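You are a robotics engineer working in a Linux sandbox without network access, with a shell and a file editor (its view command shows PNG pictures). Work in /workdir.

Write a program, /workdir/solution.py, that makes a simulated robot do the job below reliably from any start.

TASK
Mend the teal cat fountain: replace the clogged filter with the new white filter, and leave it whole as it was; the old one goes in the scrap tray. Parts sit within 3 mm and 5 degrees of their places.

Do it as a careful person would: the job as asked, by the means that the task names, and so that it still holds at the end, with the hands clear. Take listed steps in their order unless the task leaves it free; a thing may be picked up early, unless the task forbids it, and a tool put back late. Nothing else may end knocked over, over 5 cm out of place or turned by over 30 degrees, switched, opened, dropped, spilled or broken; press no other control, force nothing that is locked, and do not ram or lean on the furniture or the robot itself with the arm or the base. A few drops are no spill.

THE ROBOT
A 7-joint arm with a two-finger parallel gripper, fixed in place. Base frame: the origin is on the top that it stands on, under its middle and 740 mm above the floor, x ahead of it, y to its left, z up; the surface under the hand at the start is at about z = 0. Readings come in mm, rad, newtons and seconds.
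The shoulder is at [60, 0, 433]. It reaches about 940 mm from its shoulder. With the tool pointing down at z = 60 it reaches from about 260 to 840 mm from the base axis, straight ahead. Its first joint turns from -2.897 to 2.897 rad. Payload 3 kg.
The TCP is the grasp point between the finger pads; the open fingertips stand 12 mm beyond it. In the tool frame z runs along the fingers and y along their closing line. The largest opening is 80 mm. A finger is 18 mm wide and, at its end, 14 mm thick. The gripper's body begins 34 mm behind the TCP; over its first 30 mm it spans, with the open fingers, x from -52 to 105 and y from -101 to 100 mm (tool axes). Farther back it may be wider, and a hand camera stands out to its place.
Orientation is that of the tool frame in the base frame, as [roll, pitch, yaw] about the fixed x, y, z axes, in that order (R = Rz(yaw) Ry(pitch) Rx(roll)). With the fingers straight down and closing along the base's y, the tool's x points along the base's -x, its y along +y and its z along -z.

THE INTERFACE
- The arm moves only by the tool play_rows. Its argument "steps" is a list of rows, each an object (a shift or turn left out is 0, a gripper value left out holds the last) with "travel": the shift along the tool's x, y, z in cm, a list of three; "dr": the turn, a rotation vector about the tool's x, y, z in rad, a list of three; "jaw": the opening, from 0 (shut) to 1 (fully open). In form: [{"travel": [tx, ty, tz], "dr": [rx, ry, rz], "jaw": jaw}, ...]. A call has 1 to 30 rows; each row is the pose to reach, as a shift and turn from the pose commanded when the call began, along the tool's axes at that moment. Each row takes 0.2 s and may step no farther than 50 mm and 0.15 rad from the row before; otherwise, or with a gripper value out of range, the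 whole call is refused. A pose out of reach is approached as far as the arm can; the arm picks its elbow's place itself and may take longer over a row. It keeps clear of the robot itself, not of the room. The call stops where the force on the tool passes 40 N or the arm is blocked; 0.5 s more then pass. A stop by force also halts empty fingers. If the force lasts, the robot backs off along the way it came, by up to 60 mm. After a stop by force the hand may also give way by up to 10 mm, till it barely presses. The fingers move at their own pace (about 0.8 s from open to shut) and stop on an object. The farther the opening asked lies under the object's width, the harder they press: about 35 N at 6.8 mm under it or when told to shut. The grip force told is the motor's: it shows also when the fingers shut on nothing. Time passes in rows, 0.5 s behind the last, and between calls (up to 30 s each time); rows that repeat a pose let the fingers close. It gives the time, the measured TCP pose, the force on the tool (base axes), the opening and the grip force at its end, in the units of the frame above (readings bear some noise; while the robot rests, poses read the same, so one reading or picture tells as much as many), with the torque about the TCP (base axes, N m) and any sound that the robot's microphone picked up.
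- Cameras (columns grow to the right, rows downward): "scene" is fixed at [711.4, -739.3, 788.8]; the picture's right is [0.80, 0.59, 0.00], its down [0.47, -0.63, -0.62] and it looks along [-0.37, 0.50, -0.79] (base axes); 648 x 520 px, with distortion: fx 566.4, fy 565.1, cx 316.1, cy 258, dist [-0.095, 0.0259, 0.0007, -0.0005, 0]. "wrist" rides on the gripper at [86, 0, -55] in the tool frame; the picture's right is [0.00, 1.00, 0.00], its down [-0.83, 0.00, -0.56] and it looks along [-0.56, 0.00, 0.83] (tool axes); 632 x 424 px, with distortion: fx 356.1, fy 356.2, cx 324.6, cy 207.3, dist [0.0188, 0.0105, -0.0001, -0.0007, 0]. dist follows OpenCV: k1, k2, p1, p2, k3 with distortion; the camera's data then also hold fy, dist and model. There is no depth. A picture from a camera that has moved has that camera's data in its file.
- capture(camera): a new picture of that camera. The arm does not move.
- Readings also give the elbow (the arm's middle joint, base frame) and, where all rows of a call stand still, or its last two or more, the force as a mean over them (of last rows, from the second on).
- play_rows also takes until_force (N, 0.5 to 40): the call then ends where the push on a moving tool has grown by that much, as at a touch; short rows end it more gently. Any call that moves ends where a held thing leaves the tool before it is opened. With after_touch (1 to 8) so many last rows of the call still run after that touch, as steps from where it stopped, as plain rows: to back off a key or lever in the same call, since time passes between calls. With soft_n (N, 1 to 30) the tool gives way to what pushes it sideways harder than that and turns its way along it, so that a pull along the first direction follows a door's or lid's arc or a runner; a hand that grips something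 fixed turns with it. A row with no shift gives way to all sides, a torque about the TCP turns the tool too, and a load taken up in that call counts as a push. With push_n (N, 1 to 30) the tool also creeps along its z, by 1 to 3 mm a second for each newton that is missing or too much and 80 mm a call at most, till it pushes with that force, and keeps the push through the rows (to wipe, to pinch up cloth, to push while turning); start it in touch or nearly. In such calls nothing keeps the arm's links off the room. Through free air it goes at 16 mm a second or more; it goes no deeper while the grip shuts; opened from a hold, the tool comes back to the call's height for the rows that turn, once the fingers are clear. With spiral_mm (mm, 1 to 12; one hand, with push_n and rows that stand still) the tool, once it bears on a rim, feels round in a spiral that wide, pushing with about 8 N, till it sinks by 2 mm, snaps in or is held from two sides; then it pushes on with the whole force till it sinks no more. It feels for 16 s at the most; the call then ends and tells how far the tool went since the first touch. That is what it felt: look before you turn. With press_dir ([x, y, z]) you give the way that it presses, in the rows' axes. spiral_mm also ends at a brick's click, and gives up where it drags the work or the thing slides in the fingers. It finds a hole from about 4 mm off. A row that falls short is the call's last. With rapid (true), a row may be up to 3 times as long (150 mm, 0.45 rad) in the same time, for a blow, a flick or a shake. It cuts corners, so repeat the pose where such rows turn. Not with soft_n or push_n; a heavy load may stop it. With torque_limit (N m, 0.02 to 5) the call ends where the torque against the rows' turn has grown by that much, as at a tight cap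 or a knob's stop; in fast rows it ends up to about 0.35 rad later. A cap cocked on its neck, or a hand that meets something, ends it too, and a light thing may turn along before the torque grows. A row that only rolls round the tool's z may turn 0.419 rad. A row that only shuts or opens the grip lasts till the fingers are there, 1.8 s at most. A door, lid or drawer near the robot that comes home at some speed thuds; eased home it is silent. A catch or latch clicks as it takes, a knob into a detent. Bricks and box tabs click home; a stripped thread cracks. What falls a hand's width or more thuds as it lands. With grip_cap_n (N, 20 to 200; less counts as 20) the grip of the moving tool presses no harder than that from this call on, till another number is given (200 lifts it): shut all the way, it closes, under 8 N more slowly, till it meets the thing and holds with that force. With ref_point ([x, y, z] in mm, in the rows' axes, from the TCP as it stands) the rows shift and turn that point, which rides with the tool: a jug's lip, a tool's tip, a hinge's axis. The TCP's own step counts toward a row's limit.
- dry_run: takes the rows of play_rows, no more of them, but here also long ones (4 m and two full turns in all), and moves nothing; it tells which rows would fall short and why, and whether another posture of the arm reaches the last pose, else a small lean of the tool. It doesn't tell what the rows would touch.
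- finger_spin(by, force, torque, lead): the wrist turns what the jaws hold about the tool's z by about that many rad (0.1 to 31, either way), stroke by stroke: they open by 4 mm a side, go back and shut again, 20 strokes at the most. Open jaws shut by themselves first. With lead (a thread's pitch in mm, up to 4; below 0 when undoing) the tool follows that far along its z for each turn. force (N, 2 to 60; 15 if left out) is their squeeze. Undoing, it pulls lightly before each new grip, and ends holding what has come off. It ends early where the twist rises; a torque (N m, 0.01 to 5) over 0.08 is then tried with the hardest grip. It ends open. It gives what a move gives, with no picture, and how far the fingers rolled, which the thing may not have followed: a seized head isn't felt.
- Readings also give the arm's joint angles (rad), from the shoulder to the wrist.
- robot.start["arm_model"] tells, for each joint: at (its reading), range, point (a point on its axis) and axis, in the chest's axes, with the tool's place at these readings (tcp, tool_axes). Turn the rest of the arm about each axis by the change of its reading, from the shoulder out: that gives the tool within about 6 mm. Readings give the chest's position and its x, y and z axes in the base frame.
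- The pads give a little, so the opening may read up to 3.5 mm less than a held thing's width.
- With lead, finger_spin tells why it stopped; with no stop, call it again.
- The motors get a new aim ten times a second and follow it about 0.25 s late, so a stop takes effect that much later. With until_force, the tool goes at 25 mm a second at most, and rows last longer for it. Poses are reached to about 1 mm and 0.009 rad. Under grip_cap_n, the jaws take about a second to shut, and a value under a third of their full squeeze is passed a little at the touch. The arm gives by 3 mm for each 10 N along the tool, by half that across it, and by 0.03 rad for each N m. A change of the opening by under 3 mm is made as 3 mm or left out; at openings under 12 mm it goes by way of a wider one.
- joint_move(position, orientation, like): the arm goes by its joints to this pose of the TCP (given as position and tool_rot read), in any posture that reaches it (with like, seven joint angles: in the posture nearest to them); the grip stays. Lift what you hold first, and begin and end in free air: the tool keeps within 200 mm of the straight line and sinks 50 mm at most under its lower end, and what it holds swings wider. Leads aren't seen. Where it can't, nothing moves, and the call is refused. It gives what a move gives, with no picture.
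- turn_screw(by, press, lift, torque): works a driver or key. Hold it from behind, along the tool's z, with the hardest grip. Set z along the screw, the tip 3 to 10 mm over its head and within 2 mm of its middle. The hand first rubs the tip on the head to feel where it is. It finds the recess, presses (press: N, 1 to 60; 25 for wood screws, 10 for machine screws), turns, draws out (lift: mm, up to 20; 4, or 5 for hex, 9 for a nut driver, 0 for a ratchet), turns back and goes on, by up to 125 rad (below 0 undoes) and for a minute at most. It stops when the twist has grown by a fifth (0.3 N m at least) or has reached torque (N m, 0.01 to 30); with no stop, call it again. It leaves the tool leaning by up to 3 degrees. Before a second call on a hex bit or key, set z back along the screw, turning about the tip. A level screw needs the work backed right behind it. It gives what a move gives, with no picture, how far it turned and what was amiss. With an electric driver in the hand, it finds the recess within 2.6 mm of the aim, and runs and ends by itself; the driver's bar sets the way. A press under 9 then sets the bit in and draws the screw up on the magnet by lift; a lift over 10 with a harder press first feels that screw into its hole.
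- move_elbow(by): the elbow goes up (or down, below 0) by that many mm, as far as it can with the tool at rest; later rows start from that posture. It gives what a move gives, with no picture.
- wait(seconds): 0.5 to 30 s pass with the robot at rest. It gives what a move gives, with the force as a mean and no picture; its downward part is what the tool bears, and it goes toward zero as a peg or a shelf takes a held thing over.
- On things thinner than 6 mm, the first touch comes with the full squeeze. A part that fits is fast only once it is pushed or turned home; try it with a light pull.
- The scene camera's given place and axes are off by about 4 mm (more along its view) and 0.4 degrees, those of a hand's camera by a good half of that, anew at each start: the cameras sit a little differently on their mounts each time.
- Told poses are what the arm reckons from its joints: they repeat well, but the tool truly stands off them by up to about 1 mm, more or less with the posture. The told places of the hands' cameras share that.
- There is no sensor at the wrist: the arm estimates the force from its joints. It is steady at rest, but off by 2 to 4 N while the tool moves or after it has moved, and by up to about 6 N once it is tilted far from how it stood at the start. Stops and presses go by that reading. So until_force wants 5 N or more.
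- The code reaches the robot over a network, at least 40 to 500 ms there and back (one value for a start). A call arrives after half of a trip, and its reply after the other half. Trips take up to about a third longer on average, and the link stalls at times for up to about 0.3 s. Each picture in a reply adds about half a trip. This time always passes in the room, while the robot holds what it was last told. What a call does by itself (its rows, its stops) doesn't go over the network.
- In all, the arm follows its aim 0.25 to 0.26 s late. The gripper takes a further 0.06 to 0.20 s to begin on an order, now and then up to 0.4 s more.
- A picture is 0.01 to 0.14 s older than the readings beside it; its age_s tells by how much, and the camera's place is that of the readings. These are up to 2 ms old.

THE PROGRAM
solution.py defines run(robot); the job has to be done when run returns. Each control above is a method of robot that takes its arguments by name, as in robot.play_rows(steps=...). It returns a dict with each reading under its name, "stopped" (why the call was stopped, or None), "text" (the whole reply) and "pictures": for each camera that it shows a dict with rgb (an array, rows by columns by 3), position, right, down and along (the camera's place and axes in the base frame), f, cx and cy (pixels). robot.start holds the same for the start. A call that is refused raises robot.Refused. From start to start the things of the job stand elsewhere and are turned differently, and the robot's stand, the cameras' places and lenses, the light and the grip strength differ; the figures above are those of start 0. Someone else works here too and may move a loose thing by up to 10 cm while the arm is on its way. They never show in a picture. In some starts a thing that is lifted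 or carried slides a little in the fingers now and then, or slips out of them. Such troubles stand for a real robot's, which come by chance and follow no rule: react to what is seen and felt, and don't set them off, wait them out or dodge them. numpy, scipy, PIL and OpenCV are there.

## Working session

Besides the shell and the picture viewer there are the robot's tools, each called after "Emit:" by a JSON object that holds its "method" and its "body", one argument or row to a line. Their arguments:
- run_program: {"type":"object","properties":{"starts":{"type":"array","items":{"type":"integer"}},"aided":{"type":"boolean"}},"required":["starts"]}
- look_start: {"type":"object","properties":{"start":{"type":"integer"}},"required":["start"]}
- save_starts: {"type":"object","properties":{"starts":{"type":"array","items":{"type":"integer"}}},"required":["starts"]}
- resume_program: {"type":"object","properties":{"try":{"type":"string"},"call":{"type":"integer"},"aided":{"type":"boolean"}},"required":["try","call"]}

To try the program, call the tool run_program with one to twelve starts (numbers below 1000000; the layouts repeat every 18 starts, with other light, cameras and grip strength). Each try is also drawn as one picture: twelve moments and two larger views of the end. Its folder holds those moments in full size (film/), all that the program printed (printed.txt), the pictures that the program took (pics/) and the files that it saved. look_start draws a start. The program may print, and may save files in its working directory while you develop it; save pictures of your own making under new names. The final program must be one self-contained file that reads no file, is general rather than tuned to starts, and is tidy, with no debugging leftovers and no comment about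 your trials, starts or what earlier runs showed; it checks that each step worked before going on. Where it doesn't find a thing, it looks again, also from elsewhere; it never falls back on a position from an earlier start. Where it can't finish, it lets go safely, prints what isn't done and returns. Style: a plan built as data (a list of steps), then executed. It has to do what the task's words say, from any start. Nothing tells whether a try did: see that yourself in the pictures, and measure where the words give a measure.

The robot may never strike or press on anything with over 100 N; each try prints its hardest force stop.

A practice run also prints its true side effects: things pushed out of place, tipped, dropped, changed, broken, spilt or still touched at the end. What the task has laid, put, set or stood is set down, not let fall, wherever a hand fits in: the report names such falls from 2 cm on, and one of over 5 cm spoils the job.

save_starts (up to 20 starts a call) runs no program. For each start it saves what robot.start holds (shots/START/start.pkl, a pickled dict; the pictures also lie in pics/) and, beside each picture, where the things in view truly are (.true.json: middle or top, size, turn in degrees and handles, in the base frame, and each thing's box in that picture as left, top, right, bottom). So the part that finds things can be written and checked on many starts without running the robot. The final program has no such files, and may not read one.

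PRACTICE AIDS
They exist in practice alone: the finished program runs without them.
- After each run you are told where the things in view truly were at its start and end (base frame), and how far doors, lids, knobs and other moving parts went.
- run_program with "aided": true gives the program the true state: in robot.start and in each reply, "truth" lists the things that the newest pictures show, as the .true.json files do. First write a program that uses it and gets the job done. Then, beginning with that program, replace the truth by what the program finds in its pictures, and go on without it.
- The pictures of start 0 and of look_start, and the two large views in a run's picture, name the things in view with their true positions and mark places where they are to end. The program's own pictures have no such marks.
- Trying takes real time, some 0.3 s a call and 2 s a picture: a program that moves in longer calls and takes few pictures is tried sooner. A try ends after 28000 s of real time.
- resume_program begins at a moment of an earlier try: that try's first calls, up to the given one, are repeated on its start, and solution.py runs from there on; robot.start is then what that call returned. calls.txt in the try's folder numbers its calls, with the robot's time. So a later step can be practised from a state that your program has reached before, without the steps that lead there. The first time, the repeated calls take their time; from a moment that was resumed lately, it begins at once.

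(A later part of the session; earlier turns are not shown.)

```bash
cd /workdir && for x in "022_start10 72 82" "023_start27 99 108" "031_start24 109 120"; do set -- $x; echo == $1; sed -n "/  #$2 /,/  #$3 /p" runs/$1/trace.txt | cut -c1-190; done; ls runs | wc -l; ls runs/*/log.pkl | wc -l
```

```text
== 022_start10
  #72 t168  n2  p [196.6, 748.2, 34.4] rot [-3.14, 0.11, -0.78] q [ 1.3  1.3  0.1  1.1  0.1  0.7 -1. ] F [-0.7 -0.2 -0.2] w 59.4  
  #73 t170  n3  p [199.8, 744.6, 84.7] rot [-3.14, 0.11, -0.78] q [ 1.3  1.1  0.1  1.2  0.   0.8 -1. ] F [-1.1 -1.2  2. ] w 59.4  
  #74 pic wrist
    search n2 r20 clogged filter [198.6 747.   36. ] tilt 179.6 head 121 col 1.00 [0.63, 0.63, 0.62] 0.2s
 STEP fit the white filter
    plan_grip white filter [350.6 636.4   0. ] tilt 0.0 head 0 {'height': 28.0, 'rise': 0.0, 'slant': 0.0, 'yaw': 1.06, 'lean': 0.0} 0.0s
  #75 t175  n19  p [350.5, 636.6, 78.2] rot [3.14, -0.0, -2.08] q [ 1.3  1.  -0.2  1.5  0.3  0.7 -0.1] F [-1.7 -1.4  2.5] w 69.3  
  #76 pic wrist
    search n2 r20 white filter [342.3 641.2  31.8] tilt 180.0 head -113 col 1.00 [0.05, 0.04, 0.04] 0.2s
    search n31 r130 white filter [423.6 616.3   0.8] tilt 0.8 head -173 col 0.94 [0.59, 0.36, 0.34] 23.0s
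    plan_grip white filter [423.4 616.3   0. ] tilt 0.0 head 0 {'height': 28.0, 'rise': 0.0, 'slant': 0.0, 'yaw': 1.06, 'lean': 0.0} 0.0s
  #77 t200  n4  p [422.8, 616.5, 77.9] rot [-3.14, -0.0, -2.08] q [ 1.2  1.1 -0.2  1.4  0.3  0.7 -0.2] F [ 0.7  0.  -0.2] w 69.3  
  #78 pic wrist
    search n2 r20 white filter [424.  616.4   0.8] tilt 0.0 head -127 col 0.91 [0.68, 0.68, 0.68] 0.2s
  #79 t204  n11 {'until_force': 6} p [424.1, 616.2, 28.7] rot [-3.14, 0.0, -2.08] q [ 1.2  1.2 -0.2  1.3  0.3  0.7 -0.2] F [-2.2 -1.5  0.6] w 69.3  
  #80 t206  n2  p [424.0, 616.2, 28.7] rot [-3.14, 0.0, -2.08] q [ 1.2  1.2 -0.2  1.3  0.3  0.7 -0.2] F [-2.  -1.6  0.6] w 48.3  
  #81 t207  n2  p [424.0, 616.2, 28.6] rot [-3.14, 0.0, -2.08] q [ 1.2  1.2 -0.2  1.3  0.3  0.7 -0.2] F [-2.  -1.8  0.5] w 46.6  
  #82 t208  n2  p [424.0, 616.2, 28.6] rot [-3.14, 0.0, -2.08] q [ 1.2  1.2 -0.2  1.3  0.3  0.7 -0.2] F [-2.1 -1.4  0.7] w 46.2  
== 023_start27
  #99 t213  n3  p [554.1, 167.6, 115.2] rot [3.14, -0.0, -1.57] q [ 1.1  0.7 -0.7  2.2  1.   0.6 -1.9] F [ 0.9 -2.2  1.4] w 57.9  
  #100 t215  n2  p [554.1, 167.6, 115.2] rot [3.14, -0.0, -1.57] q [ 1.1  0.7 -0.7  2.2  1.   0.6 -1.9] F [ 0.9 -2.3  1.5] w 0.0  
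While trying to fit the white filter: the white filter slipped out of the fingers.
  #101 t220  n21  p [554.3, 167.4, 230.3] rot [3.14, -0.0, -2.82] q [ 1.5  0.7 -1.2  2.3  0.9  0.8 -0.6] F [ 0.4 -3.   0. ] w 79.5  
  #102 pic wrist
    search n31 r276 white filter [553.  167.6   2.1] tilt 0.2 head 43 col 1.00 [0.69, 0.37, 0.37] 14.5s
    plan_grip white filter [553.  167.6   0. ] tilt 0.0 head 0 {'height': 28.0, 'rise': 0.0, 'slant': 0.0, 'yaw': 1.31, 'lean': 0.0} 0.0s
  #103 t239  n19  p [552.8, 168.1, 78.0] rot [3.14, -0.0, -1.83] q [ 1.1  0.8 -0.7  2.1  1.1  0.5 -1.7] F [ 0.3 -2.  -1. ] w 69.6  
  #104 pic wrist
    search n2 r20 white filter [547.2 166.7   0.1] tilt 0.0 head -138 col 0.14 [0.12, 0.12, 0.11] 0.3s
    search n31 r130 white filter [501.  155.8   1. ] tilt 0.4 head -54 col 0.98 [0.65, 0.26, 0.26] 19.6s
    plan_grip white filter [501.1 155.7   0. ] tilt 0.0 head 0 {'height': 28.0, 'rise': 0.0, 'slant': 0.0, 'yaw': 1.05, 'lean': 0.0} 0.0s
  #105 t261  n4  p [501.5, 155.7, 78.2] rot [-3.14, 0.0, -2.1] q [ 1.2  0.8 -0.7  2.3  1.2  0.5 -1.6] F [ 1.8 -1.6 -0.8] w 69.6  
  #106 pic wrist
    search n2 r20 white filter [500.9 156.1   1. ] tilt 0.0 head -128 col 1.00 [0.65, 0.65, 0.65] 0.3s
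  #107 t265  n11 {'until_force': 6} p [500.8, 156.6, 28.0] rot [-3.14, 0.0, -2.1] q [ 1.1  0.9 -0.5  2.2  1.3  0.4 -1.6] F [ 0.  -0.4 -0.9] w 69.6  
  #108 t266  n2  p [500.8, 156.5, 28.1] rot [-3.14, 0.0, -2.1] q [ 1.1  0.9 -0.5  2.2  1.3  0.4 -1.6] F [ 0.1 -0.4 -1. ] w 48.6  
== 031_start24
  #109 t296  n7 {'until_force': 6} p [404.2, 704.6, 38.0] rot [-3.14, 0.21, -1.36] q [ 0.8  1.4  0.4  1.  -0.4  0.7 -0.6] F [-0.2  0.7  2.3] w 46.1 stopped in row 7: touch 
    lower short 0.6 0.0s
  #110 t297  n2  p [404.1, 703.6, 38.1] rot [3.14, 0.21, -1.37] q [ 0.8  1.4  0.4  1.  -0.4  0.7 -0.6] F [0.7 0.6 1.3] w 60.3  
  #111 t299  n3  p [405.8, 693.5, 86.3] rot [-3.14, 0.21, -1.37] q [ 0.8  1.2  0.4  1.2 -0.4  0.7 -0.6] F [ 1.6 -0.5  0.6] w 60.3  
  #112 pic wrist
    search n2 r20 clogged filter [405.5 700.7  36.8] tilt 179.9 head -115 col 1.00 [0.57, 0.57, 0.56] 0.2s
 STEP fit the white filter
    plan_grip white filter [535.7 635.5   0. ] tilt 0.0 head 0 {'height': 28.0, 'back': 0.0, 'slant': 0.0, 'yaw': 0.99, 'lean': 0.2} 0.0s
  #113 t302  n14  p [530.6, 627.3, 76.6] rot [3.14, 0.2, -2.15] q [ 0.8  1.2  0.2  1.1 -0.3  0.6  0.1] F [1.3 0.  1. ] w 69.3  
  #114 pic wrist
    search n2 r20 white filter [536.  617.5  -0.1] tilt 0.0 head 156 col 1.00 [0.11, 0.11, 0.1] 0.2s
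    search n31 r130 white filter [490.3 629.9   1.1] tilt 0.2 head 91 col 0.97 [0.62, 0.3, 0.29] 31.6s
    plan_grip white filter [490.3 630.    0. ] tilt 0.0 head 0 {'height': 28.0, 'back': 0.0, 'slant': 0.0, 'yaw': 1.78, 'lean': 0.0} 0.0s
  #115 t336  n14  p [490.6, 629.9, 77.7] rot [3.14, 0.0, -1.36] q [ 0.8  1.3  0.3  1.  -0.4  0.9 -0.6] F [1.7 1.6 0.3] w 69.3  
  #116 pic wrist
    search n2 r20 white filter [490.3 630.5   0.6] tilt 0.0 head -136 col 1.00 [0.62, 0.62, 0.62] 0.3s
  #117 t340  n11 {'until_force': 6} p [490.3, 630.3, 28.0] rot [3.14, 0.0, -1.36] q [ 0.8  1.4  0.3  0.9 -0.4  0.9 -0.7] F [1.3 0.4 1.2] w 69.3  
  #118 t341  n2  p [490.4, 630.2, 28.2] rot [-3.14, 0.0, -1.36] q [ 0.8  1.4  0.3  0.9 -0.4  0.9 -0.7] F [1.3 0.6 1.2] w 49.3  
  #119 t342  n2  p [490.4, 630.2, 28.1] rot [-3.14, 0.0, -1.36] q [ 0.8  1.4  0.3  0.9 -0.4  0.9 -0.7] F [1.1 0.4 1.1] w 46.4  
  #120 t343  n2  p [490.4, 630.2, 28.1] rot [-3.14, 0.0, -1.36] q [ 0.8  1.4  0.3  0.9 -0.4  0.9 -0.7] F [1.1 0.5 0.9] w 46.1  
92
36
```

Emit:
{"method": "run_program", "body": {
  "starts": [21,25,27,24,37,38,39,40,41,42,43,45],
  "aided": true
}}

```text
start 21: the program ran to its end; ended at 452 s after 199 calls; force stops 0; side effects: none; picture: runs/032_start21/film.png
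truly, at the start (base frame, mm): cat fountain basin middle [143.0, 520.0, 32.0], turned -81.0 degrees; white filter middle [163.0, 297.0, 16.0], turned 177.0 degrees; drinking dish middle [143.0, 520.0, 85.0], turned -81.0 degrees; pump cover middle [143.0, 520.0, 27.0], turned -81.0 degrees; fountain spout middle [143.0, 520.0, 109.0], turned -81.0 degrees; scrap top [361.0, 256.0, 4.0], turned -60.0 degrees; scrap tray middle [361.0, 256.0, 11.0], turned -60.0 degrees; leaflet middle [490.0, 572.0, 133.0], turned -101.0 degrees
truly, at the end (base frame, mm): cat fountain basin middle [143.0, 520.0, 32.0], turned -81.0 degrees; drinking dish middle [143.0, 520.0, 85.0], turned -81.0 degrees; pump cover middle [143.0, 520.0, 27.0], turned -81.0 degrees; fountain spout middle [143.0, 520.0, 109.0], turned -77.0 degrees; clogged filter middle [361.0, 255.0, 20.0], turned -111.0 degrees; scrap top [361.0, 256.0, 4.0], turned -60.0 degrees; leaflet middle [490.0, 572.0, 133.0], turned -101.0 degrees; scrap tray middle [361.0, 256.0, 11.0], turned -60.0 degrees
DROP riser pipe [143.3 520.2  94.9] fountain [143.2 520.2   0. ]
While trying to take off the riser pipe: the riser pipe slipped out of the fingers.
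DROP spout [ 94.2 500.3 133.3] fountain [143.5 519.7   0. ]
While trying to fit the spout: the spout slipped out of the fingers.
The fountain is whole with the white filter in it; the clogged one is in the scrap tray.

start 25: the program ran to its end; ended at 546 s after 216 calls; force stops 0; side effects: none; picture: runs/032_start25/film.png
truly, at the start (base frame, mm): cat fountain basin middle [204.0, 650.0, 32.0], turned -132.0 degrees; white filter middle [258.0, 168.0, 16.0], turned -96.0 degrees; drinking dish middle [204.0, 650.0, 85.0], turned -132.0 degrees; pump cover middle [204.0, 650.0, 27.0], turned -132.0 degrees; fountain spout middle [204.0, 650.0, 109.0], turned -132.0 degrees; scrap top [234.0, 422.0, 4.0], turned -162.0 degrees
truly, at the end (base frame, mm): cat fountain basin middle [204.0, 649.0, 32.0], turned -132.0 degrees; drinking dish middle [204.0, 649.0, 85.0], turned -132.0 degrees; pump cover middle [204.0, 649.0, 27.0], turned -133.0 degrees; fountain spout middle [204.0, 649.0, 109.0], turned -133.0 degrees; clogged filter middle [235.0, 420.0, 20.0], turned -132.0 degrees; scrap top [234.0, 422.0, 4.0], turned -162.0 degrees; leaflet middle [481.0, 567.0, 133.0], turned -92.0 degrees; scrap tray middle [234.0, 422.0, 11.0], turned -162.0 degrees
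DROP pump cover [186.  637.1  95.6] fountain [203.  649.9   0. ]
While trying to take off the pump cover: the pump cover slipped out of the fingers.
DROP riser pipe [ 62.8 596.   86.9] fountain [202.4 649.4   0. ]
While trying to fit the riser pipe: the riser pipe slipped out of the fingers.
The fountain is whole with the white filter in it; the clogged one is in the scrap tray.

start 27: the program ran to its end; ended at 421 s after 182 calls; force stops 0; side effects: none; picture: runs/032_start27/film.png
truly, at the start (base frame, mm): cat fountain basin middle [352.0, -1.0, 32.0], turned 31.0 degrees; white filter middle [558.0, 173.0, 16.0], turned 23.0 degrees; drinking dish middle [352.0, -1.0, 85.0], turned 31.0 degrees; pump cover middle [352.0, -1.0, 27.0], turned 31.0 degrees; fountain spout middle [352.0, -1.0, 109.0], turned 31.0 degrees; scrap top [575.0, 24.0, 4.0], turned 120.0 degrees; scrap tray middle [575.0, 24.0, 11.0], turned 120.0 degrees
truly, at the end (base frame, mm): cat fountain basin middle [350.0, -2.0, 32.0], turned 31.0 degrees; drinking dish middle [350.0, -3.0, 85.0], turned 30.0 degrees; pump cover middle [350.0, -2.0, 27.0], turned 30.0 degrees; riser pipe middle [350.0, -2.0, 78.0], turned 31.0 degrees; fountain spout middle [350.0, -2.0, 109.0], turned 31.0 degrees; clogged filter middle [573.0, 24.0, 20.0], turned 31.0 degrees; scrap top [575.0, 24.0, 4.0], turned 120.0 degrees; scrap tray middle [575.0, 24.0, 11.0], turned 120.0 degrees; leaflet middle [509.0, 335.0, 133.0], turned 1.0 degrees
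DROP dish [ 672.  -156.    79.9] fountain [352.3  -1.3   0. ]
While trying to take off the dish: the dish slipped out of the fingers.
DROP white filter [554.2 166.4  87.7] fountain [352.5  -1.4   0. ]
While trying to fit the white filter: the white filter slipped out of the fingers.
The fountain is whole with the white filter in it; the clogged one is in the scrap tray.

start 24: the program ran to its end; ended at 443 s after 195 calls; force stops 0; side effects: none; picture: runs/032_start24/film.png
truly, at the start (base frame, mm): cat fountain basin middle [285.0, 325.0, 32.0], turned 42.0 degrees; white filter middle [545.0, 631.0, 16.0], turned -123.0 degrees; drinking dish middle [285.0, 325.0, 85.0], turned 42.0 degrees; pump cover middle [285.0, 325.0, 27.0], turned 42.0 degrees; fountain spout middle [285.0, 325.0, 109.0], turned 42.0 degrees; scrap top [408.0, 720.0, 4.0], turned 62.0 degrees; leaflet middle [80.0, 559.0, 133.0], turned 29.0 degrees
truly, at the end (base frame, mm): cat fountain basin middle [285.0, 325.0, 32.0], turned 42.0 degrees; drinking dish middle [285.0, 325.0, 85.0], turned 41.0 degrees; pump cover middle [285.0, 325.0, 27.0], turned 177.0 degrees; fountain spout middle [285.0, 325.0, 109.0], turned 49.0 degrees; clogged filter middle [405.0, 698.0, 20.0], turned 87.0 degrees; scrap top [408.0, 720.0, 4.0], turned 62.0 degrees; leaflet middle [80.0, 559.0, 133.0], turned 29.0 degrees
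DROP pump cover [480.3 252.8 132.5] fountain [285.  325.5   0. ]
While trying to take off the pump cover: the pump cover slipped out of the fingers.
DROP dish [322.  375.2 133.9] fountain [284.7 325.3   0. ]
While trying to fit the dish: the dish slipped out of the fingers.
The fountain is whole with the white filter in it; the clogged one is in the scrap tray.

start 37: the program ran to its end; ended at 292 s after 109 calls; force stops 0; side effects: none; picture: runs/032_start37/film.png
truly, at the start (base frame, mm): cat fountain basin middle [319.0, 564.0, 32.0], turned 38.0 degrees; white filter middle [563.0, 569.0, 16.0], turned 119.0 degrees; drinking dish middle [319.0, 564.0, 85.0], turned 38.0 degrees; pump cover middle [319.0, 564.0, 27.0], turned 38.0 degrees; fountain spout middle [319.0, 564.0, 109.0], turned 38.0 degrees; scrap top [434.0, 712.0, 4.0], turned 40.0 degrees; leaflet middle [76.0, 626.0, 133.0], turned 45.0 degrees; scrap tray middle [434.0, 712.0, 11.0], turned 40.0 degrees
truly, at the end (base frame, mm): cat fountain basin middle [319.0, 564.0, 32.0], turned 38.0 degrees; white filter middle [563.0, 569.0, 16.0], turned 119.0 degrees; drinking dish middle [385.0, 348.0, 10.0], turned 37.0 degrees; pump cover middle [319.0, 564.0, 27.0], turned 38.0 degrees; riser pipe middle [319.0, 564.0, 78.0], turned 38.0 degrees; fountain spout middle [163.0, 399.0, 12.0], turned -161.0 degrees; scrap top [434.0, 712.0, 4.0], turned 40.0 degrees; scrap tray middle [434.0, 712.0, 11.0], turned 40.0 degrees
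DROP spout [313.9 554.3 134.6] fountain [317.9 564.1   0. ]
While trying to take off the spout: the spout slipped out of the fingers.
While trying to take off the spout: something is in the way of the spout.
DETOUR ('spout', 'dish')
While trying to take off the dish: the arm did not get there (out of reach).
While trying to take off the dish: the arm did not get there (out of reach).
While trying to take off the dish: the arm did not get there (out of reach).
While trying to take off the dish: the arm did not get there (out of reach).
While trying to take off the dish: something is in the way of the dish.
Not done: take off the dish; get the spout out of the basin; fit the dish; take off the spout; take off the dish; take off the riser pipe; take off the pump cover; put the clogged filter in the scrap tray; fit the white filter; fit the pump cover; fit the riser pipe; fit the dish; fit the spout; take the hand clear.

start 38: the program ran to its end; ended at 421 s after 194 calls; force stops 0; side effects: none; picture: runs/032_start38/film.png
truly, at the start (base frame, mm): cat fountain basin middle [274.0, 327.0, 32.0], turned 65.0 degrees; white filter middle [426.0, 481.0, 16.0], turned -31.0 degrees; drinking dish middle [275.0, 327.0, 85.0], turned 65.0 degrees; pump cover middle [274.0, 327.0, 27.0], turned 65.0 degrees; fountain spout middle [274.0, 327.0, 109.0], turned 65.0 degrees; scrap top [331.0, 603.0, 4.0], turned 111.0 degrees
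truly, at the end (base frame, mm): cat fountain basin middle [274.0, 327.0, 32.0], turned 65.0 degrees; drinking dish middle [274.0, 326.0, 85.0], turned 65.0 degrees; pump cover middle [274.0, 327.0, 27.0], turned 67.0 degrees; fountain spout middle [274.0, 327.0, 109.0], turned 64.0 degrees; clogged filter middle [330.0, 602.0, 20.0], turned 65.0 degrees; scrap top [331.0, 603.0, 4.0], turned 111.0 degrees; scrap tray middle [331.0, 603.0, 11.0], turned 111.0 degrees; leaflet middle [130.0, 705.0, 133.0], turned 50.0 degrees
DROP spout [274.7 327.5 134.1] fountain [274.6 327.    0. ]
While trying to take off the spout: the spout slipped out of the fingers.
DROP pump cover [265.3 335.1 117. ] fountain [274.6 327.    0. ]
While trying to fit the pump cover: the pump cover slipped out of the fingers.
The fountain is whole with the white filter in it; the clogged one is in the scrap tray.

start 39: the program ran to its end; ended at 297 s after 50 calls; force stops 0; side effects: none; picture: runs/032_start39/film.png
truly, at the start (base frame, mm): cat fountain basin middle [143.0, 520.0, 32.0], turned -81.0 degrees; white filter middle [163.0, 297.0, 16.0], turned 177.0 degrees; drinking dish middle [143.0, 520.0, 85.0], turned -81.0 degrees; pump cover middle [143.0, 520.0, 27.0], turned -81.0 degrees; fountain spout middle [143.0, 520.0, 109.0], turned -81.0 degrees; scrap top [361.0, 256.0, 4.0], turned -60.0 degrees; scrap tray middle [361.0, 256.0, 11.0], turned -60.0 degrees; leaflet middle [490.0, 572.0, 133.0], turned -101.0 degrees
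truly, at the end (base frame, mm): cat fountain basin middle [143.0, 520.0, 32.0], turned -81.0 degrees; white filter middle [163.0, 297.0, 16.0], turned 177.0 degrees; drinking dish middle [152.0, 551.0, 68.0], turned -30.0 degrees; pump cover middle [143.0, 520.0, 27.0], turned -81.0 degrees; riser pipe middle [143.0, 520.0, 78.0], turned -81.0 degrees; fountain spout middle [-48.0, 397.0, 12.0], turned -81.0 degrees; scrap top [361.0, 256.0, 4.0], turned -60.0 degrees; leaflet middle [490.0, 572.0, 133.0], turned -101.0 degrees; scrap tray middle [361.0, 256.0, 11.0], turned -60.0 degrees
DROP dish [157.8 542.8 133.3] fountain [143.  520.5   0. ]
While trying to take off the dish: the dish slipped out of the fingers.
While trying to take off the dish: the hand cannot get at the dish.
While trying to take off the dish: the hand cannot get at the dish.
While trying to take off the dish: the hand cannot get at the dish.
While trying to take off the dish: the hand cannot get at the dish.
Not done: take off the dish; take off the riser pipe; take off the pump cover; put the clogged filter in the scrap tray; fit the white filter; fit the pump cover; fit the riser pipe; fit the dish; fit the spout; take the hand clear.

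start 40: the program ran to its end; ended at 471 s after 175 calls; force stops 0; side effects: none; picture: runs/032_start40/film.png
truly, at the start (base frame, mm): cat fountain basin middle [237.0, 351.0, 32.0], turned 45.0 degrees; white filter middle [355.0, 477.0, 16.0], turned 14.0 degrees; drinking dish middle [237.0, 351.0, 85.0], turned 45.0 degrees; pump cover middle [237.0, 351.0, 27.0], turned 45.0 degrees; fountain spout middle [237.0, 351.0, 109.0], turned 45.0 degrees; scrap top [483.0, 594.0, 4.0], turned 26.0 degrees; leaflet middle [61.0, 505.0, 133.0], turned 48.0 degrees
truly, at the end (base frame, mm): cat fountain basin middle [237.0, 351.0, 32.0], turned 45.0 degrees; drinking dish middle [237.0, 351.0, 85.0], turned 44.0 degrees; pump cover middle [237.0, 351.0, 27.0], turned 44.0 degrees; riser pipe middle [237.0, 351.0, 78.0], turned 47.0 degrees; fountain spout middle [407.0, 252.0, 12.0], turned 43.0 degrees; clogged filter middle [484.0, 593.0, 20.0], turned 74.0 degrees; scrap top [483.0, 594.0, 4.0], turned 26.0 degrees; leaflet middle [61.0, 505.0, 133.0], turned 48.0 degrees
DROP riser pipe [587.3 466.7  95.6] fountain [237.5 350.6   0. ]
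While trying to take off the riser pipe: the riser pipe slipped out of the fingers.
DROP spout [292.3 329.4 134.3] fountain [237.7 350.2   0. ]
While trying to fit the spout: the spout slipped out of the fingers.
While trying to fit the spout: the arm did not get there (out of reach).
e)
                  ~~~~~~~~~~~~~^^^^^^
  File "solution.py", line 1162, in approach
    self.travel(backed(pose_for(self.bench.body(name)), HOVER), opening)
    ~~~~~~~~~~~^^^^^^^^^^^^^^^^^^^^^^^^^^^^^^^^^^^^^^^^^^^^^^^^^^^^^^^^^
  File "solution.py", line 976, in travel
    self.move(route, opening)
              ^^^^^
UnboundLocalError: cannot access local variable 'route' where it is not associated with a value

start 41: the program ran to its end; ended at 445 s after 192 calls; force stops 0; side effects: none; picture: runs/032_start41/film.png
truly, at the start (base frame, mm): cat fountain basin middle [423.0, 129.0, 32.0], turned -3.0 degrees; white filter middle [631.0, 78.0, 16.0], turned -102.0 degrees; drinking dish middle [423.0, 129.0, 85.0], turned -3.0 degrees; pump cover middle [423.0, 129.0, 27.0], turned -3.0 degrees; fountain spout middle [423.0, 129.0, 109.0], turned -3.0 degrees; scrap top [776.0, 119.0, 4.0], turned 26.0 degrees; leaflet middle [426.0, 373.0, 133.0], turned 2.0 degrees
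truly, at the end (base frame, mm): cat fountain basin middle [423.0, 129.0, 32.0], turned -3.0 degrees; drinking dish middle [423.0, 129.0, 85.0], turned -4.0 degrees; pump cover middle [423.0, 129.0, 27.0], turned -5.0 degrees; fountain spout middle [423.0, 129.0, 109.0], turned -4.0 degrees; clogged filter middle [776.0, 119.0, 20.0], turned 56.0 degrees; scrap top [776.0, 119.0, 4.0], turned 26.0 degrees; leaflet middle [426.0, 373.0, 133.0], turned 2.0 degrees; scrap tray middle [776.0, 119.0, 11.0], turned 26.0 degrees
DROP pump cover [464.4  82.9  94.9] fountain [423.1 129.1   0. ]
While trying to take off the pump cover: the pump cover slipped out of the fingers.
DROP pump cover [423.  128.7  87.4] fountain [423.2 129.    0. ]
While trying to fit the pump cover: the pump cover slipped out of the fingers.
The fountain is whole with the white filter in it; the clogged one is in the scrap tray.

start 42: the program ran to its end; ended at 383 s after 189 calls; force stops 0; side effects: none; picture: runs/032_start42/film.png
truly, at the start (base frame, mm): cat fountain basin middle [285.0, 325.0, 32.0], turned 42.0 degrees; white filter middle [545.0, 631.0, 16.0], turned -123.0 degrees; drinking dish middle [285.0, 325.0, 85.0], turned 42.0 degrees; pump cover middle [285.0, 325.0, 27.0], turned 42.0 degrees; fountain spout middle [285.0, 325.0, 109.0], turned 42.0 degrees; scrap top [408.0, 720.0, 4.0], turned 62.0 degrees
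truly, at the end (base frame, mm): cat fountain basin middle [285.0, 325.0, 32.0], turned 42.0 degrees; drinking dish middle [285.0, 325.0, 85.0], turned 42.0 degrees; pump cover middle [285.0, 325.0, 27.0], turned 42.0 degrees; fountain spout middle [285.0, 325.0, 109.0], turned 42.0 degrees; clogged filter middle [408.0, 706.0, 20.0], turned 116.0 degrees; scrap top [408.0, 720.0, 4.0], turned 62.0 degrees; leaflet middle [80.0, 559.0, 133.0], turned 29.0 degrees
DROP riser pipe [522.3 255.2  94.6] fountain [285.2 325.6   0. ]
While trying to take off the riser pipe: the riser pipe slipped out of the fingers.
DROP dish [503.6 420.2 133.7] fountain [284.8 325.2   0. ]
While trying to fit the dish: the dish slipped out of the fingers.
The fountain is whole with the white filter in it; the clogged one is in the scrap tray.

start 43: the program ran to its end; ended at 531 s after 212 calls; force stops 0; side effects: none; picture: runs/032_start43/film.png
truly, at the start (base frame, mm): cat fountain basin middle [204.0, 650.0, 32.0], turned -132.0 degrees; white filter middle [258.0, 168.0, 16.0], turned -96.0 degrees; drinking dish middle [204.0, 650.0, 85.0], turned -132.0 degrees; pump cover middle [204.0, 650.0, 27.0], turned -132.0 degrees; fountain spout middle [204.0, 650.0, 109.0], turned -132.0 degrees; scrap top [234.0, 422.0, 4.0], turned -162.0 degrees; scrap tray middle [234.0, 422.0, 11.0], turned -162.0 degrees; leaflet middle [481.0, 567.0, 133.0], turned -92.0 degrees
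truly, at the end (base frame, mm): cat fountain basin middle [204.0, 649.0, 32.0], turned -132.0 degrees; drinking dish middle [205.0, 650.0, 85.0], turned -132.0 degrees; pump cover middle [204.0, 649.0, 27.0], turned -148.0 degrees; fountain spout middle [204.0, 649.0, 109.0], turned -133.0 degrees; clogged filter middle [236.0, 420.0, 20.0], turned -132.0 degrees; scrap top [234.0, 422.0, 4.0], turned -162.0 degrees; leaflet middle [481.0, 567.0, 133.0], turned -92.0 degrees; scrap tray middle [234.0, 422.0, 11.0], turned -162.0 degrees
DROP clogged filter [204.1 649.2  89.4] fountain [204.2 649.2   0. ]
While trying to put the clogged filter in the scrap tray: the clogged filter slipped out of the fingers.
DROP pump cover [138.3 654.4  87. ] fountain [204.3 649.2   0. ]
While trying to fit the pump cover: the pump cover slipped out of the fingers.
The fountain is whole with the white filter in it; the clogged one is in the scrap tray.

start 45: the program ran to its end; ended at 419 s after 182 calls; force stops 0; side effects: none; picture: runs/032_start45/film.png
truly, at the start (base frame, mm): cat fountain basin middle [352.0, -1.0, 32.0], turned 31.0 degrees; white filter middle [558.0, 174.0, 16.0], turned 23.0 degrees; drinking dish middle [352.0, -1.0, 85.0], turned 31.0 degrees; pump cover middle [352.0, -1.0, 27.0], turned 31.0 degrees; fountain spout middle [352.0, -1.0, 109.0], turned 31.0 degrees; scrap top [575.0, 25.0, 4.0], turned 120.0 degrees; scrap tray middle [575.0, 25.0, 11.0], turned 120.0 degrees
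truly, at the end (base frame, mm): cat fountain basin middle [353.0, -2.0, 32.0], turned 30.0 degrees; drinking dish middle [353.0, -2.0, 85.0], turned 31.0 degrees; pump cover middle [353.0, -2.0, 27.0], turned 31.0 degrees; riser pipe middle [353.0, -2.0, 78.0], turned 31.0 degrees; fountain spout middle [353.0, -2.0, 109.0], turned 27.0 degrees; clogged filter middle [573.0, 24.0, 20.0], turned 31.0 degrees; scrap top [575.0, 25.0, 4.0], turned 120.0 degrees; scrap tray middle [575.0, 25.0, 11.0], turned 120.0 degrees; leaflet middle [509.0, 336.0, 133.0], turned 1.0 degrees
DROP pump cover [768.5 -35.6  94.2] fountain [352.6  -1.3   0. ]
While trying to take off the pump cover: the pump cover slipped out of the fingers.
DROP spout [353.5  -1.8 132.7] fountain [352.8  -2.    0. ]
While trying to fit the spout: the spout slipped out of the fingers.
The fountain is whole with the white filter in it; the clogged one is in the scrap tray.
```

```bash
cd /workdir && python dev/sumr.py 032 | sed 's/!![-0-9. ]*\] fountain \[[^]]*\]//g'; grep -n "DROP spout" -A200 runs/032_start37/trace.txt | cut -c1-250 | grep -v "search n[0-9]* r\(90\|6\) " | head -90
```

```text
start21 q0.8 |fi |sp |di |pi  !!e riser pipe slipped out of the fingers. |co |scr |fi |co snap |pi snap |di |sp  !! the spout slipped out of the fingers. H[-1.0, -0.1, 22.4]/-3.7/0.67 H[-0.9, -0.3, 21.9]/-3.8/0.67 s9 SP17(-0.4,-0.5,-9.5) snap |cl
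start24 q1.0 |fi |sp |di |pi |co  thud !!e pump cover slipped out of the fingers. |scr |fi H[4.8, 0.1, 28.1]/13.3/0.61 H[0.6, 0.1, 27.3]/-0.3/0.40 |co snap |pi snap |di  !! the dish slipped out of the fingers. |sp snap |cl
start25 q1.6 |fi |sp |di |pi |co  !!e pump cover slipped out of the fingers. H[-8.9, -0.0, 27.5]/-18.2/0.57 |scr |fi H[2.5, 0.2, 29.0]/7.3/0.56 |co snap |pi  thud !!e riser pipe slipped out of the fingers. snap |di |sp snap |cl
start27 q2.1 |fi |sp |di  !! the dish slipped out of the fingers. |pi pop@n2 |co |scr |fi  thud !!white filter slipped out of the fingers. |co snap |pi snap |di |sp snap |cl
start37 q2.8 |fi |sp  !! the spout slipped out of the fingers. H[3.3, 0.0, -4.7]/-149.0/0.56 s8 !! something is in the way of the spout. H[0.9, 0.4, -0.4]/-141.5/0.64 H[-4.7, 0.2, -7.1]/-145.6/0.57 LEANT H[-7.5, -0.1, 1.5]/-69.7/0.70 LEANT OOR !!DETOUR ('spout', 'dish') |di OOR OOR !!he arm did not get there (out of reach). OOR OOR OOR !!he arm did not get there (out of reach). OOR OOR OOR !!he arm did not get there (out of reach). OOR OOR OOR !!he arm did not get there (out of reach). OOR s24 !! something is in the way of the dish. !!ish; fit the spout; take the hand clear.
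start38 q2.6 |fi |sp  !! the spout slipped out of the fingers. |di |pi |co |scr |fi |co  !!e pump cover slipped out of the fingers. H[-9.1, -0.1, 27.3]/-18.1/0.68 snap |pi snap |di |sp s9 SP17(0.4,-0.2,-0.9) snap |cl
start39 q0.9 |fi |sp |di  !! the dish slipped out of the fingers. !! the hand cannot get at the dish. !! the hand cannot get at the dish. !! the hand cannot get at the dish. !! the hand cannot get at the dish. !!ish; fit the spout; take the hand clear.
start40 q2.6 |fi |sp |di |pi  thud !!e riser pipe slipped out of the fingers. |co |scr |fi |co snap |pi snap |di |sp  !! the spout slipped out of the fingers. H[-2.8, -0.4, 23.1]/-10.3/0.75 OOR !!he arm did not get there (out of reach). !! !! where it is not associated with a value
start41 q2.2 |fi |sp |di |pi |co  !!e pump cover slipped out of the fingers. H[-6.9, -0.4, 27.2]/-14.6/0.72 |scr |fi |co  !!e pump cover slipped out of the fingers. snap |pi snap |di |sp snap |cl
start42 q0.6 |fi |sp |di |pi  thud !!e riser pipe slipped out of the fingers. |co |scr |fi H[5.5, -0.3, 26.6]/10.9/0.56 |co snap |pi snap |di  thud !! the dish slipped out of the fingers. |sp snap |cl
start43 q1.1 |fi |sp |di |pi |co |scr  !!ogged filter slipped out of the fingers. |fi H[-3.2, -0.4, 27.8]/-5.5/0.55 |co  !!e pump cover slipped out of the fingers. H[-10.3, 0.2, 28.1]/-19.1/0.62 snap |pi snap |di |sp s9 SP17(-0.2,-0.8,-9.6) snap |cl
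start45 q2.9 |fi |sp pop@n2 |di |pi |co  thud !!e pump cover slipped out of the fingers. |scr |fi |co OOR snap |pi snap |di |sp  !! the spout slipped out of the fingers. snap |cl
52:DROP spout [313.9 554.3 134.6] fountain [317.9 564.1   0. ]
53-  #17 t46  n2  p [313.9, 554.5, 148.3] rot [3.14, 0.0, -2.0] q [ 0.9  0.6  0.2  2.  -0.2  0.6  0.2] F [-0.9  0.2  0.6] w 42.7  
54-  #18 t48  n3  p [313.9, 554.5, 148.3] rot [3.14, 0.0, -2.0] q [ 0.9  0.6  0.2  2.  -0.2  0.6  0.2] F [-0.9  0.2  0.7] w 42.7  
55-  #19 t50  n2  p [313.8, 554.5, 148.3] rot [3.14, 0.0, -2.0] q [ 0.9  0.6  0.2  2.  -0.2  0.6  0.2] F [-0.8  0.2  0.7] w 0.0  
56-While trying to take off the spout: the spout slipped out of the fingers.
57-  #20 t52  n6  p [313.4, 554.9, 230.2] rot [-3.14, 0.0, -2.0] q [ 0.9  0.5  0.3  2.  -0.2  0.7  0.1] F [-0.6 -0.4 -0.1] w 79.6  
58-  #21 pic wrist
59-    search n32 r276 spout [304.8 529.9  23.9] tilt 178.0 head 0 col 0.00 [0.0, 0.0, 0.0] 1.2s
65-    plan_grip spout [301.6 524.7  98. ] tilt 165.9 head -118 {'height': 1.0, 'back': 0.0, 'slant': 0.7, 'yaw': 1.07, 'lean': -0.3} 0.1s
66-  #22 t61  n12  p [291.5, 507.7, 143.7] rot [-3.14, 0.4, -2.06] q [ 1.3  0.6 -0.2  2.4 -0.5 -0.2  0.5] F [-0.9 -0.9  0. ] w 42.7  
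67-  #23 pic wrist
68-    search n2 r20 spout [301.6 523.9 101.6] tilt 165.5 head -117 col 1.00 [0.73, 0.72, 0.72] 0.2s
69-  #24 t65  n11 {'until_force': 6} p [301.9, 523.6, 101.1] rot [-3.14, 0.4, -2.07] q [ 1.3  0.7 -0.2  2.2 -0.4 -0.2  0.5] F [-1.  -0.3  0.5] w 42.7  
70-  #25 t67  n2  p [301.7, 523.5, 101.1] rot [-3.14, 0.4, -2.07] q [ 1.3  0.7 -0.2  2.2 -0.4 -0.2  0.5] F [-0.9 -0.2  0.5] w 33.7  
71-  #26 t68  n2  p [301.7, 523.6, 101.2] rot [-3.14, 0.4, -2.07] q [ 1.3  0.7 -0.2  2.2 -0.4 -0.2  0.5] F [-0.9 -0.2  0.4] w 31.1  
72-  #27 t70  n2  p [301.7, 523.6, 101.2] rot [-3.14, 0.4, -2.07] q [ 1.3  0.7 -0.2  2.2 -0.4 -0.2  0.5] F [-0.8 -0.4  0.5] w 31.0  
73-  #28 t72  n6  p [301.7, 523.1, 108.7] rot [-3.14, 0.4, -2.07] q [ 1.2  0.7 -0.2  2.3 -0.4 -0.2  0.5] F [-0.5 -0.5 -0.8] w 30.8  
74-    free_spot (array([479.9, 372. ,   0. ]), np.float64(1.6)) 3.2s
75-  #29 t81  n22  p [479.9, 371.8, 58.4] rot [-3.14, -0.89, -2.07] q [ 0.8  1.2  0.1  1.1 -0.3  1.7 -0.2] F [ 2.5 -0.1 -1.8] w 30.8  
76-  #30 t82  n2  p [479.5, 371.3, 41.2] rot [-3.14, -0.89, -2.07] q [ 0.8  1.3  0.1  1.1 -0.3  1.7 -0.2] F [ 3.3 -0.4 -1.9] w 30.8  
77-  #31 pic wrist
78-    measure_held HELD spout [ 3.3  0.  -4.7] lean -149.0 agree 0.56 0.4s
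79-  #32 t87  n17 {'until_force': 6} p [478.8, 370.3, 19.3] rot [3.14, -1.0, -2.07] q [ 0.8  1.5  0.   0.7 -0.3  1.9 -0.2] F [ 4.6  0.3 -1.5] w 30.8 stopped in row 15: touch 
80-  #33 t88  n6 {'until_force': 9} p [479.6, 370.7, 19.2] rot [3.14, -1.0, -2.07] q [ 0.8  1.5  0.   0.7 -0.3  1.9 -0.2] F [ 4.2 -0.5 -1.1] w 30.8 stopped in row 3: touch 
81-    lower short 7.9 0.0s
82-  #34 t90  n3  p [478.6, 370.0, 68.7] rot [3.14, -1.01, -2.07] q [ 0.8  1.3  0.   0.9 -0.3  1.9 -0.2] F [ 3.5 -0.2 -1.6] w 30.8  
83-While trying to take off the spout: something is in the way of the spout.
84-    free_spot (array([167.9, 372. ,   0. ]), np.float64(2.0)) 5.1s
85-  #35 t100  n22  p [168.1, 371.9, 41.6] rot [3.14, -0.6, -2.06] q [ 1.   0.7  0.3  2.2 -0.1  0.8  0.2] F [ 2.2 -0.6  0.2] w 30.8  
86-  #36 t102  n1  p [168.0, 371.7, 41.5] rot [3.14, -0.6, -2.06] q [ 1.   0.7  0.3  2.2 -0.1  0.8  0.2] F [ 2.3 -0.6  0.1] w 30.8  
87-  #37 pic wrist
88-    measure_held HELD spout [ 0.9  0.4 -0.4] lean -141.5 agree 0.64 0.4s
89-  #38 t106  n14 {'until_force': 6} p [168.3, 372.6, 21.4] rot [-3.14, -0.47, -2.07] q [ 1.   0.7  0.2  2.3 -0.2  0.6  0.3] F [2.1 0.1 1.3] w 30.8 stopped in row 14: touch 
90-    lower short 0.9 0.0s
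91-  #39 t108  n2  p [168.3, 372.5, 21.3] rot [-3.14, -0.47, -2.07] q [ 1.   0.7  0.2  2.3 -0.2  0.6  0.3] F [ 2.  -0.3  0.1] w 44.8  
92-  #40 t110  n3  p [179.2, 392.2, 65.5] rot [3.14, -0.47, -2.07] q [ 1.   0.6  0.2  2.3 -0.1  0.7  0.2] F [ 1.7 -0.5 -1. ] w 44.8  
93-  #41 t115  n22  p [164.0, 364.7, 230.2] rot [-3.11, -0.02, -3.07] q [ 0.9 -0.1  0.4  2.8  0.1  0.5  1.2] F [-0.3  0.5  0.4] w 79.7  
94-  #42 t117  n4  p [162.9, 362.6, 230.0] rot [-3.14, -0.0, 3.14] q [ 0.9 -0.1  0.4  2.8  0.1  0.4  1.2] F [0.3 0.2 0. ] w 79.7  
95-  #43 pic wrist
96-    search n32 r276 spout [154.9 349.6  23.6] tilt 179.3 head 22 col 0.64 [0.79, 0.49, 0.39] 1.8s
97-    plan_grip spout [154.9 349.6  23.6] tilt 179.3 head 22 {'height': 8.0, 'back': 0.0, 'slant': 0.7, 'yaw': 2.97, 'lean': -0.1} 0.1s
98-  #44 t125  n22  p [174.3, 352.2, 229.7] rot [2.81, 0.09, -1.44] q [ 1.  -0.   0.2  2.7  0.6  0.6 -1. ] F [ 0.4 -0.7 -1.4] w 54.7  
99-  #45 t130  n22  p [182.6, 345.2, 161.7] rot [-3.14, 0.6, -0.16] q [ 1.   0.2  0.1  2.6  0.9  0.7 -2.7] F [ 1.4 -0.5 -1. ] w 54.7  
100-  #46 t132  n5  p [183.2, 344.6, 57.0] rot [-3.14, 0.6, -0.17] q [ 1.   0.6  0.1  2.5  1.1  0.6 -3. ] F [ 0.8 -1.  -1.5] w 54.7  
101-  #47 pic wrist
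102-    search n2 r20 spout [156.6 349.   24.1] tilt 179.9 head 7 col 1.00 [0.73, 0.71, 0.7] 0.2s
103-  #48 t136  n11 {'until_force': 6} p [156.4, 349.7, 15.8] rot [-3.14, 0.6, -0.17] q [ 1.   0.7  0.2  2.4  1.2  0.5 -3. ] F [ 1.1 -1.  -1.1] w 54.7  
104-  #49 t137  n2  p [156.6, 349.7, 15.9] rot [-3.14, 0.6, -0.17] q [ 1.   0.7  0.2  2.4  1.2  0.5 -3. ] F [ 1.2 -1.2 -1.2] w 33.8  
105-  #50 t139  n2  p [156.6, 349.6, 15.8] rot [-3.14, 0.6, -0.17] q [ 1.   0.7  0.2  2.4  1.2  0.5 -3. ] F [ 1.3 -1.2 -1. ] w 31.0  
106-  #51 t141  n2  p [156.6, 349.6, 15.8] rot [-3.14, 0.6, -0.17] q [ 1.   0.7  0.2  2.4  1.2  0.5 -3. ] F [ 1.2 -1.2 -1. ] w 30.8  
107-  #52 t143  n6  p [156.8, 349.2, 23.8] rot [-3.14, 0.6, -0.17] q [ 1.   0.7  0.2  2.4  1.2  0.5 -3. ] F [ 1.9 -0.4 -1.3] w 30.8  
108-    free_spot (array([383.9, 276. ,   0. ]), np.float64(1.7000000000000002)) 4.8s
109-  #53 t153  n22  p [328.1, 304.8, 51.3] rot [2.94, -0.48, -1.09] q [ 1.8  0.9 -0.7  2.3  0.5  0.7 -1.3] F [ 1.1 -1.2  0.1] w 30.8  
110-  #54 t157  n13  p [384.8, 267.9, 41.8] rot [-3.14, -0.84, -1.48] q [ 1.8  1.2 -0.8  2.1  0.4  0.9 -0.9] F [2.5 0.8 0.1] w 30.8  
111-  #55 pic wrist
112-    measure_held HELD spout [-4.7  0.2 -7.1] lean -145.6 agree 0.57 0.4s
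113-  #56 t161  n12 {'until_force': 6} p [384.4, 268.3, 18.1] rot [-3.14, -0.84, -1.48] q [ 1.8  1.2 -0.8  2.   0.4  0.9 -0.9] F [2.2 0.6 2.3] w 30.8 stopped in row 12: touch 
114-    lower short 1.4 0.0s
115-  #57 t163  n2  p [384.7, 267.0, 18.1] rot [-3.14, -0.84, -1.48] q [ 1.8  1.2 -0.8  2.   0.4  0.9 -0.9] F [2.9 0.  0.6] w 44.8  
116-  #58 t164  n3  p [381.4, 305.0, 51.7] rot [-3.14, -0.84, -1.48] q [ 1.8  1.2 -0.8  2.   0.4  1.  -0.9] F [ 3.5 -0.2 -0.4] w 44.8  
117-  #59 t170  n22  p [385.1, 264.6, 229.9] rot [3.14, 0.0, -1.16] q [ 2.1  0.1 -1.4  2.7  0.3  0.5 -1.5] F [-0.6 -0.6  0.4] w 79.7  
118-  #60 pic wrist
119-    search n32 r276 spout [390.9 279.5  15.4] tilt 88.4 head -80 col 1.00 [0.6, 0.6, 0.56] 1.8s
120-  #61 t177  n21  p [385.1, 264.4, 339.7] rot [3.14, 0.0, -2.46] q [ 2.6  0.7 -1.9  2.6  0.8  1.  -0.6] F [ 0.4 -0.6  0.7] w 79.7  
121-  #62 t182 joint_move n0  p [385.0, 264.6, 339.8] rot [-3.14, 0.0, -2.45] q [ 0.7 -0.3  0.   2.6  0.   0.8 -0. ] F [ 1.2 -1.1 -0.1] w 79.7  
122-    plan_grip spout [390.9 279.5  15.4] tilt 88.4 head -80 {'height': 8.0, 'back': 0.0, 'slant': 0.44, 'yaw': 1.74, 'lean': -0.1} 0.0s
123-  #63 t187  n22  p [394.2, 255.1, 201.3] rot [3.14, 0.34, -1.41] q [ 1.   0.1 -0.4  2.6  1.1  0.4 -2. ] F [-0.2 -0.8 -0.2] w 54.7  
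124-  #64 t190  n6  p [394.2, 255.8, 62.5] rot [3.14, 0.35, -1.41] q [ 1.   0.6 -0.2  2.4  1.7  0.4 -2.6] F [-0.6 -0.3  0.8] w 54.7  
125-  #65 pic wrist
126-    search n2 r20 spout [390.3 279.5  15.4] tilt 89.5 head -80 col 1.00 [0.73, 0.73, 0.73] 0.3s
127-  #66 t194  n11 {'until_force': 6} p [391.2, 271.7, 15.3] rot [-3.14, 0.35, -1.41] q [ 1.   0.8 -0.2  2.3  1.8  0.4 -2.7] F [-1.  -0.6 -0.2] w 54.7  
128-  #67 t195  n2  p [390.9, 271.6, 14.8] rot [-3.14, 0.35, -1.41] q [ 1.   0.8 -0.2  2.3  1.8  0.4 -2.7] F [-0.4 -0.6 -0.1] w 33.8  
129-  #68 t197  n2  p [390.9, 271.6, 14.8] rot [-3.14, 0.35, -1.41] q [ 1.   0.8 -0.2  2.3  1.8  0.4 -2.7] F [-0.3 -0.8 -0.1] w 31.1  
130-  #69 t198  n2  p [390.9, 271.5, 14.8] rot [-3.14, 0.35, -1.41] q [ 1.   0.8 -0.2  2.3  1.8  0.4 -2.7] F [-0.3 -0.8  0.1] w 30.8  
131-  #70 t201  n6  p [391.0, 271.8, 22.9] rot [-3.14, 0.35, -1.41] q [ 1.   0.7 -0.2  2.3  1.8  0.4 -2.7] F [-0.8 -0.5 -0.7] w 30.8  
132-    free_spot (array([167.9, 396. ,   0. ]), np.float64(0.7000000000000001)) 4.8s
133-  #71 t211  n22  p [190.9, 391.1, 51.5] rot [-3.1, -0.46, -0.2] q [ 1.5  0.9  0.1  2.1  1.9 -0.6 -3.3] F [-1.6 -1.5  0. ] w 30.8  
134-  #72 t213  n7  p [173.5, 395.8, 41.6] rot [3.14, -0.51, -0.1] q [ 1.7  1.   0.   2.1  2.  -0.6 -3.4] F [-0.2 -0.5  0.7] w 30.8  {'the forearm leant on something, up to 11 N': ''}
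135-  #73 pic wrist
136-    measure_held HELD spout [-7.5 -0.1  1.5] lean -69.7 agree 0.70 0.3s
137-  #74 t218  n13 {'until_force': 6} p [173.6, 395.7, 15.7] rot [3.14, -0.51, -0.1] q [ 1.7  1.  -0.   2.   2.  -0.5 -3.4] F [-0.1  0.   2.6] w 30.8 stopped in row 13: touch {'the forearm leant on something, up to 11 N': ''}
138-    lower short 0.3 0.0s
139-  #75 t220  n2  p [173.6, 395.7, 15.7] rot [3.14, -0.51, -0.1] q [ 1.7  1.  -0.   2.   2.  -0.5 -3.4] F [0.2 0.1 1.6] w 44.8  
140-  #76 t221  n3  p [148.5, 397.7, 59.3] rot [3.14, -0.51, -0.1] q [ 1.8  0.9 -0.   2.   2.2 -0.6 -3.5] F [-0.3  0.1  0.5] w 44.8  
141-  #77 t223  n22  p [149.7, 396.5, 105.0] rot [-3.13, -0.51, -0.1] q [ 1.9  0.8 -0.1  2.1  2.3 -0.6 -3.6] F [-1.1 -0.5  0. ] w 79.7  {'out of reach, approached as far as the arm can': 'row 3 (row 3: joint 6, 7 at its end (1 is at the shoulder); sh
142-DETOUR ('spout', 'dish')
143- STEP take off the dish
144-  #78 t224  n22  p [149.6, 396.2, 114.6] rot [-3.13, -0.51, -0.1] q [ 1.8  0.8 -0.1  2.1  2.3 -0.6 -3.6] F [-0.3  0.2  0. ] w 79.7  {'out of reach, approached as far as the arm can': 'row 2 (row 2: joint 6, 7 at its end (1 is at the shoulder); sh
145-    plan_grip dish [317.9 564.1  74.8] tilt 0.0 head 0 {'height': 16.0, 'back': 0.0, 'slant': 0.0, 'yaw': 1.14, 'lean': 0.0} 0.1s
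146-  #79 t226  n22  p [149.9, 394.4, 123.8] rot [-3.12, -0.51, -0.1] q [ 1.9  0.7 -0.1  2.1  2.3 -0.6 -3.6] F [-0.1  0.6  0. ] w 56.9  {'out of reach, approached as far as the arm can': 'row 1 (row 1: joint 6, 7 at its end (1 is at the shoulder); sh
```

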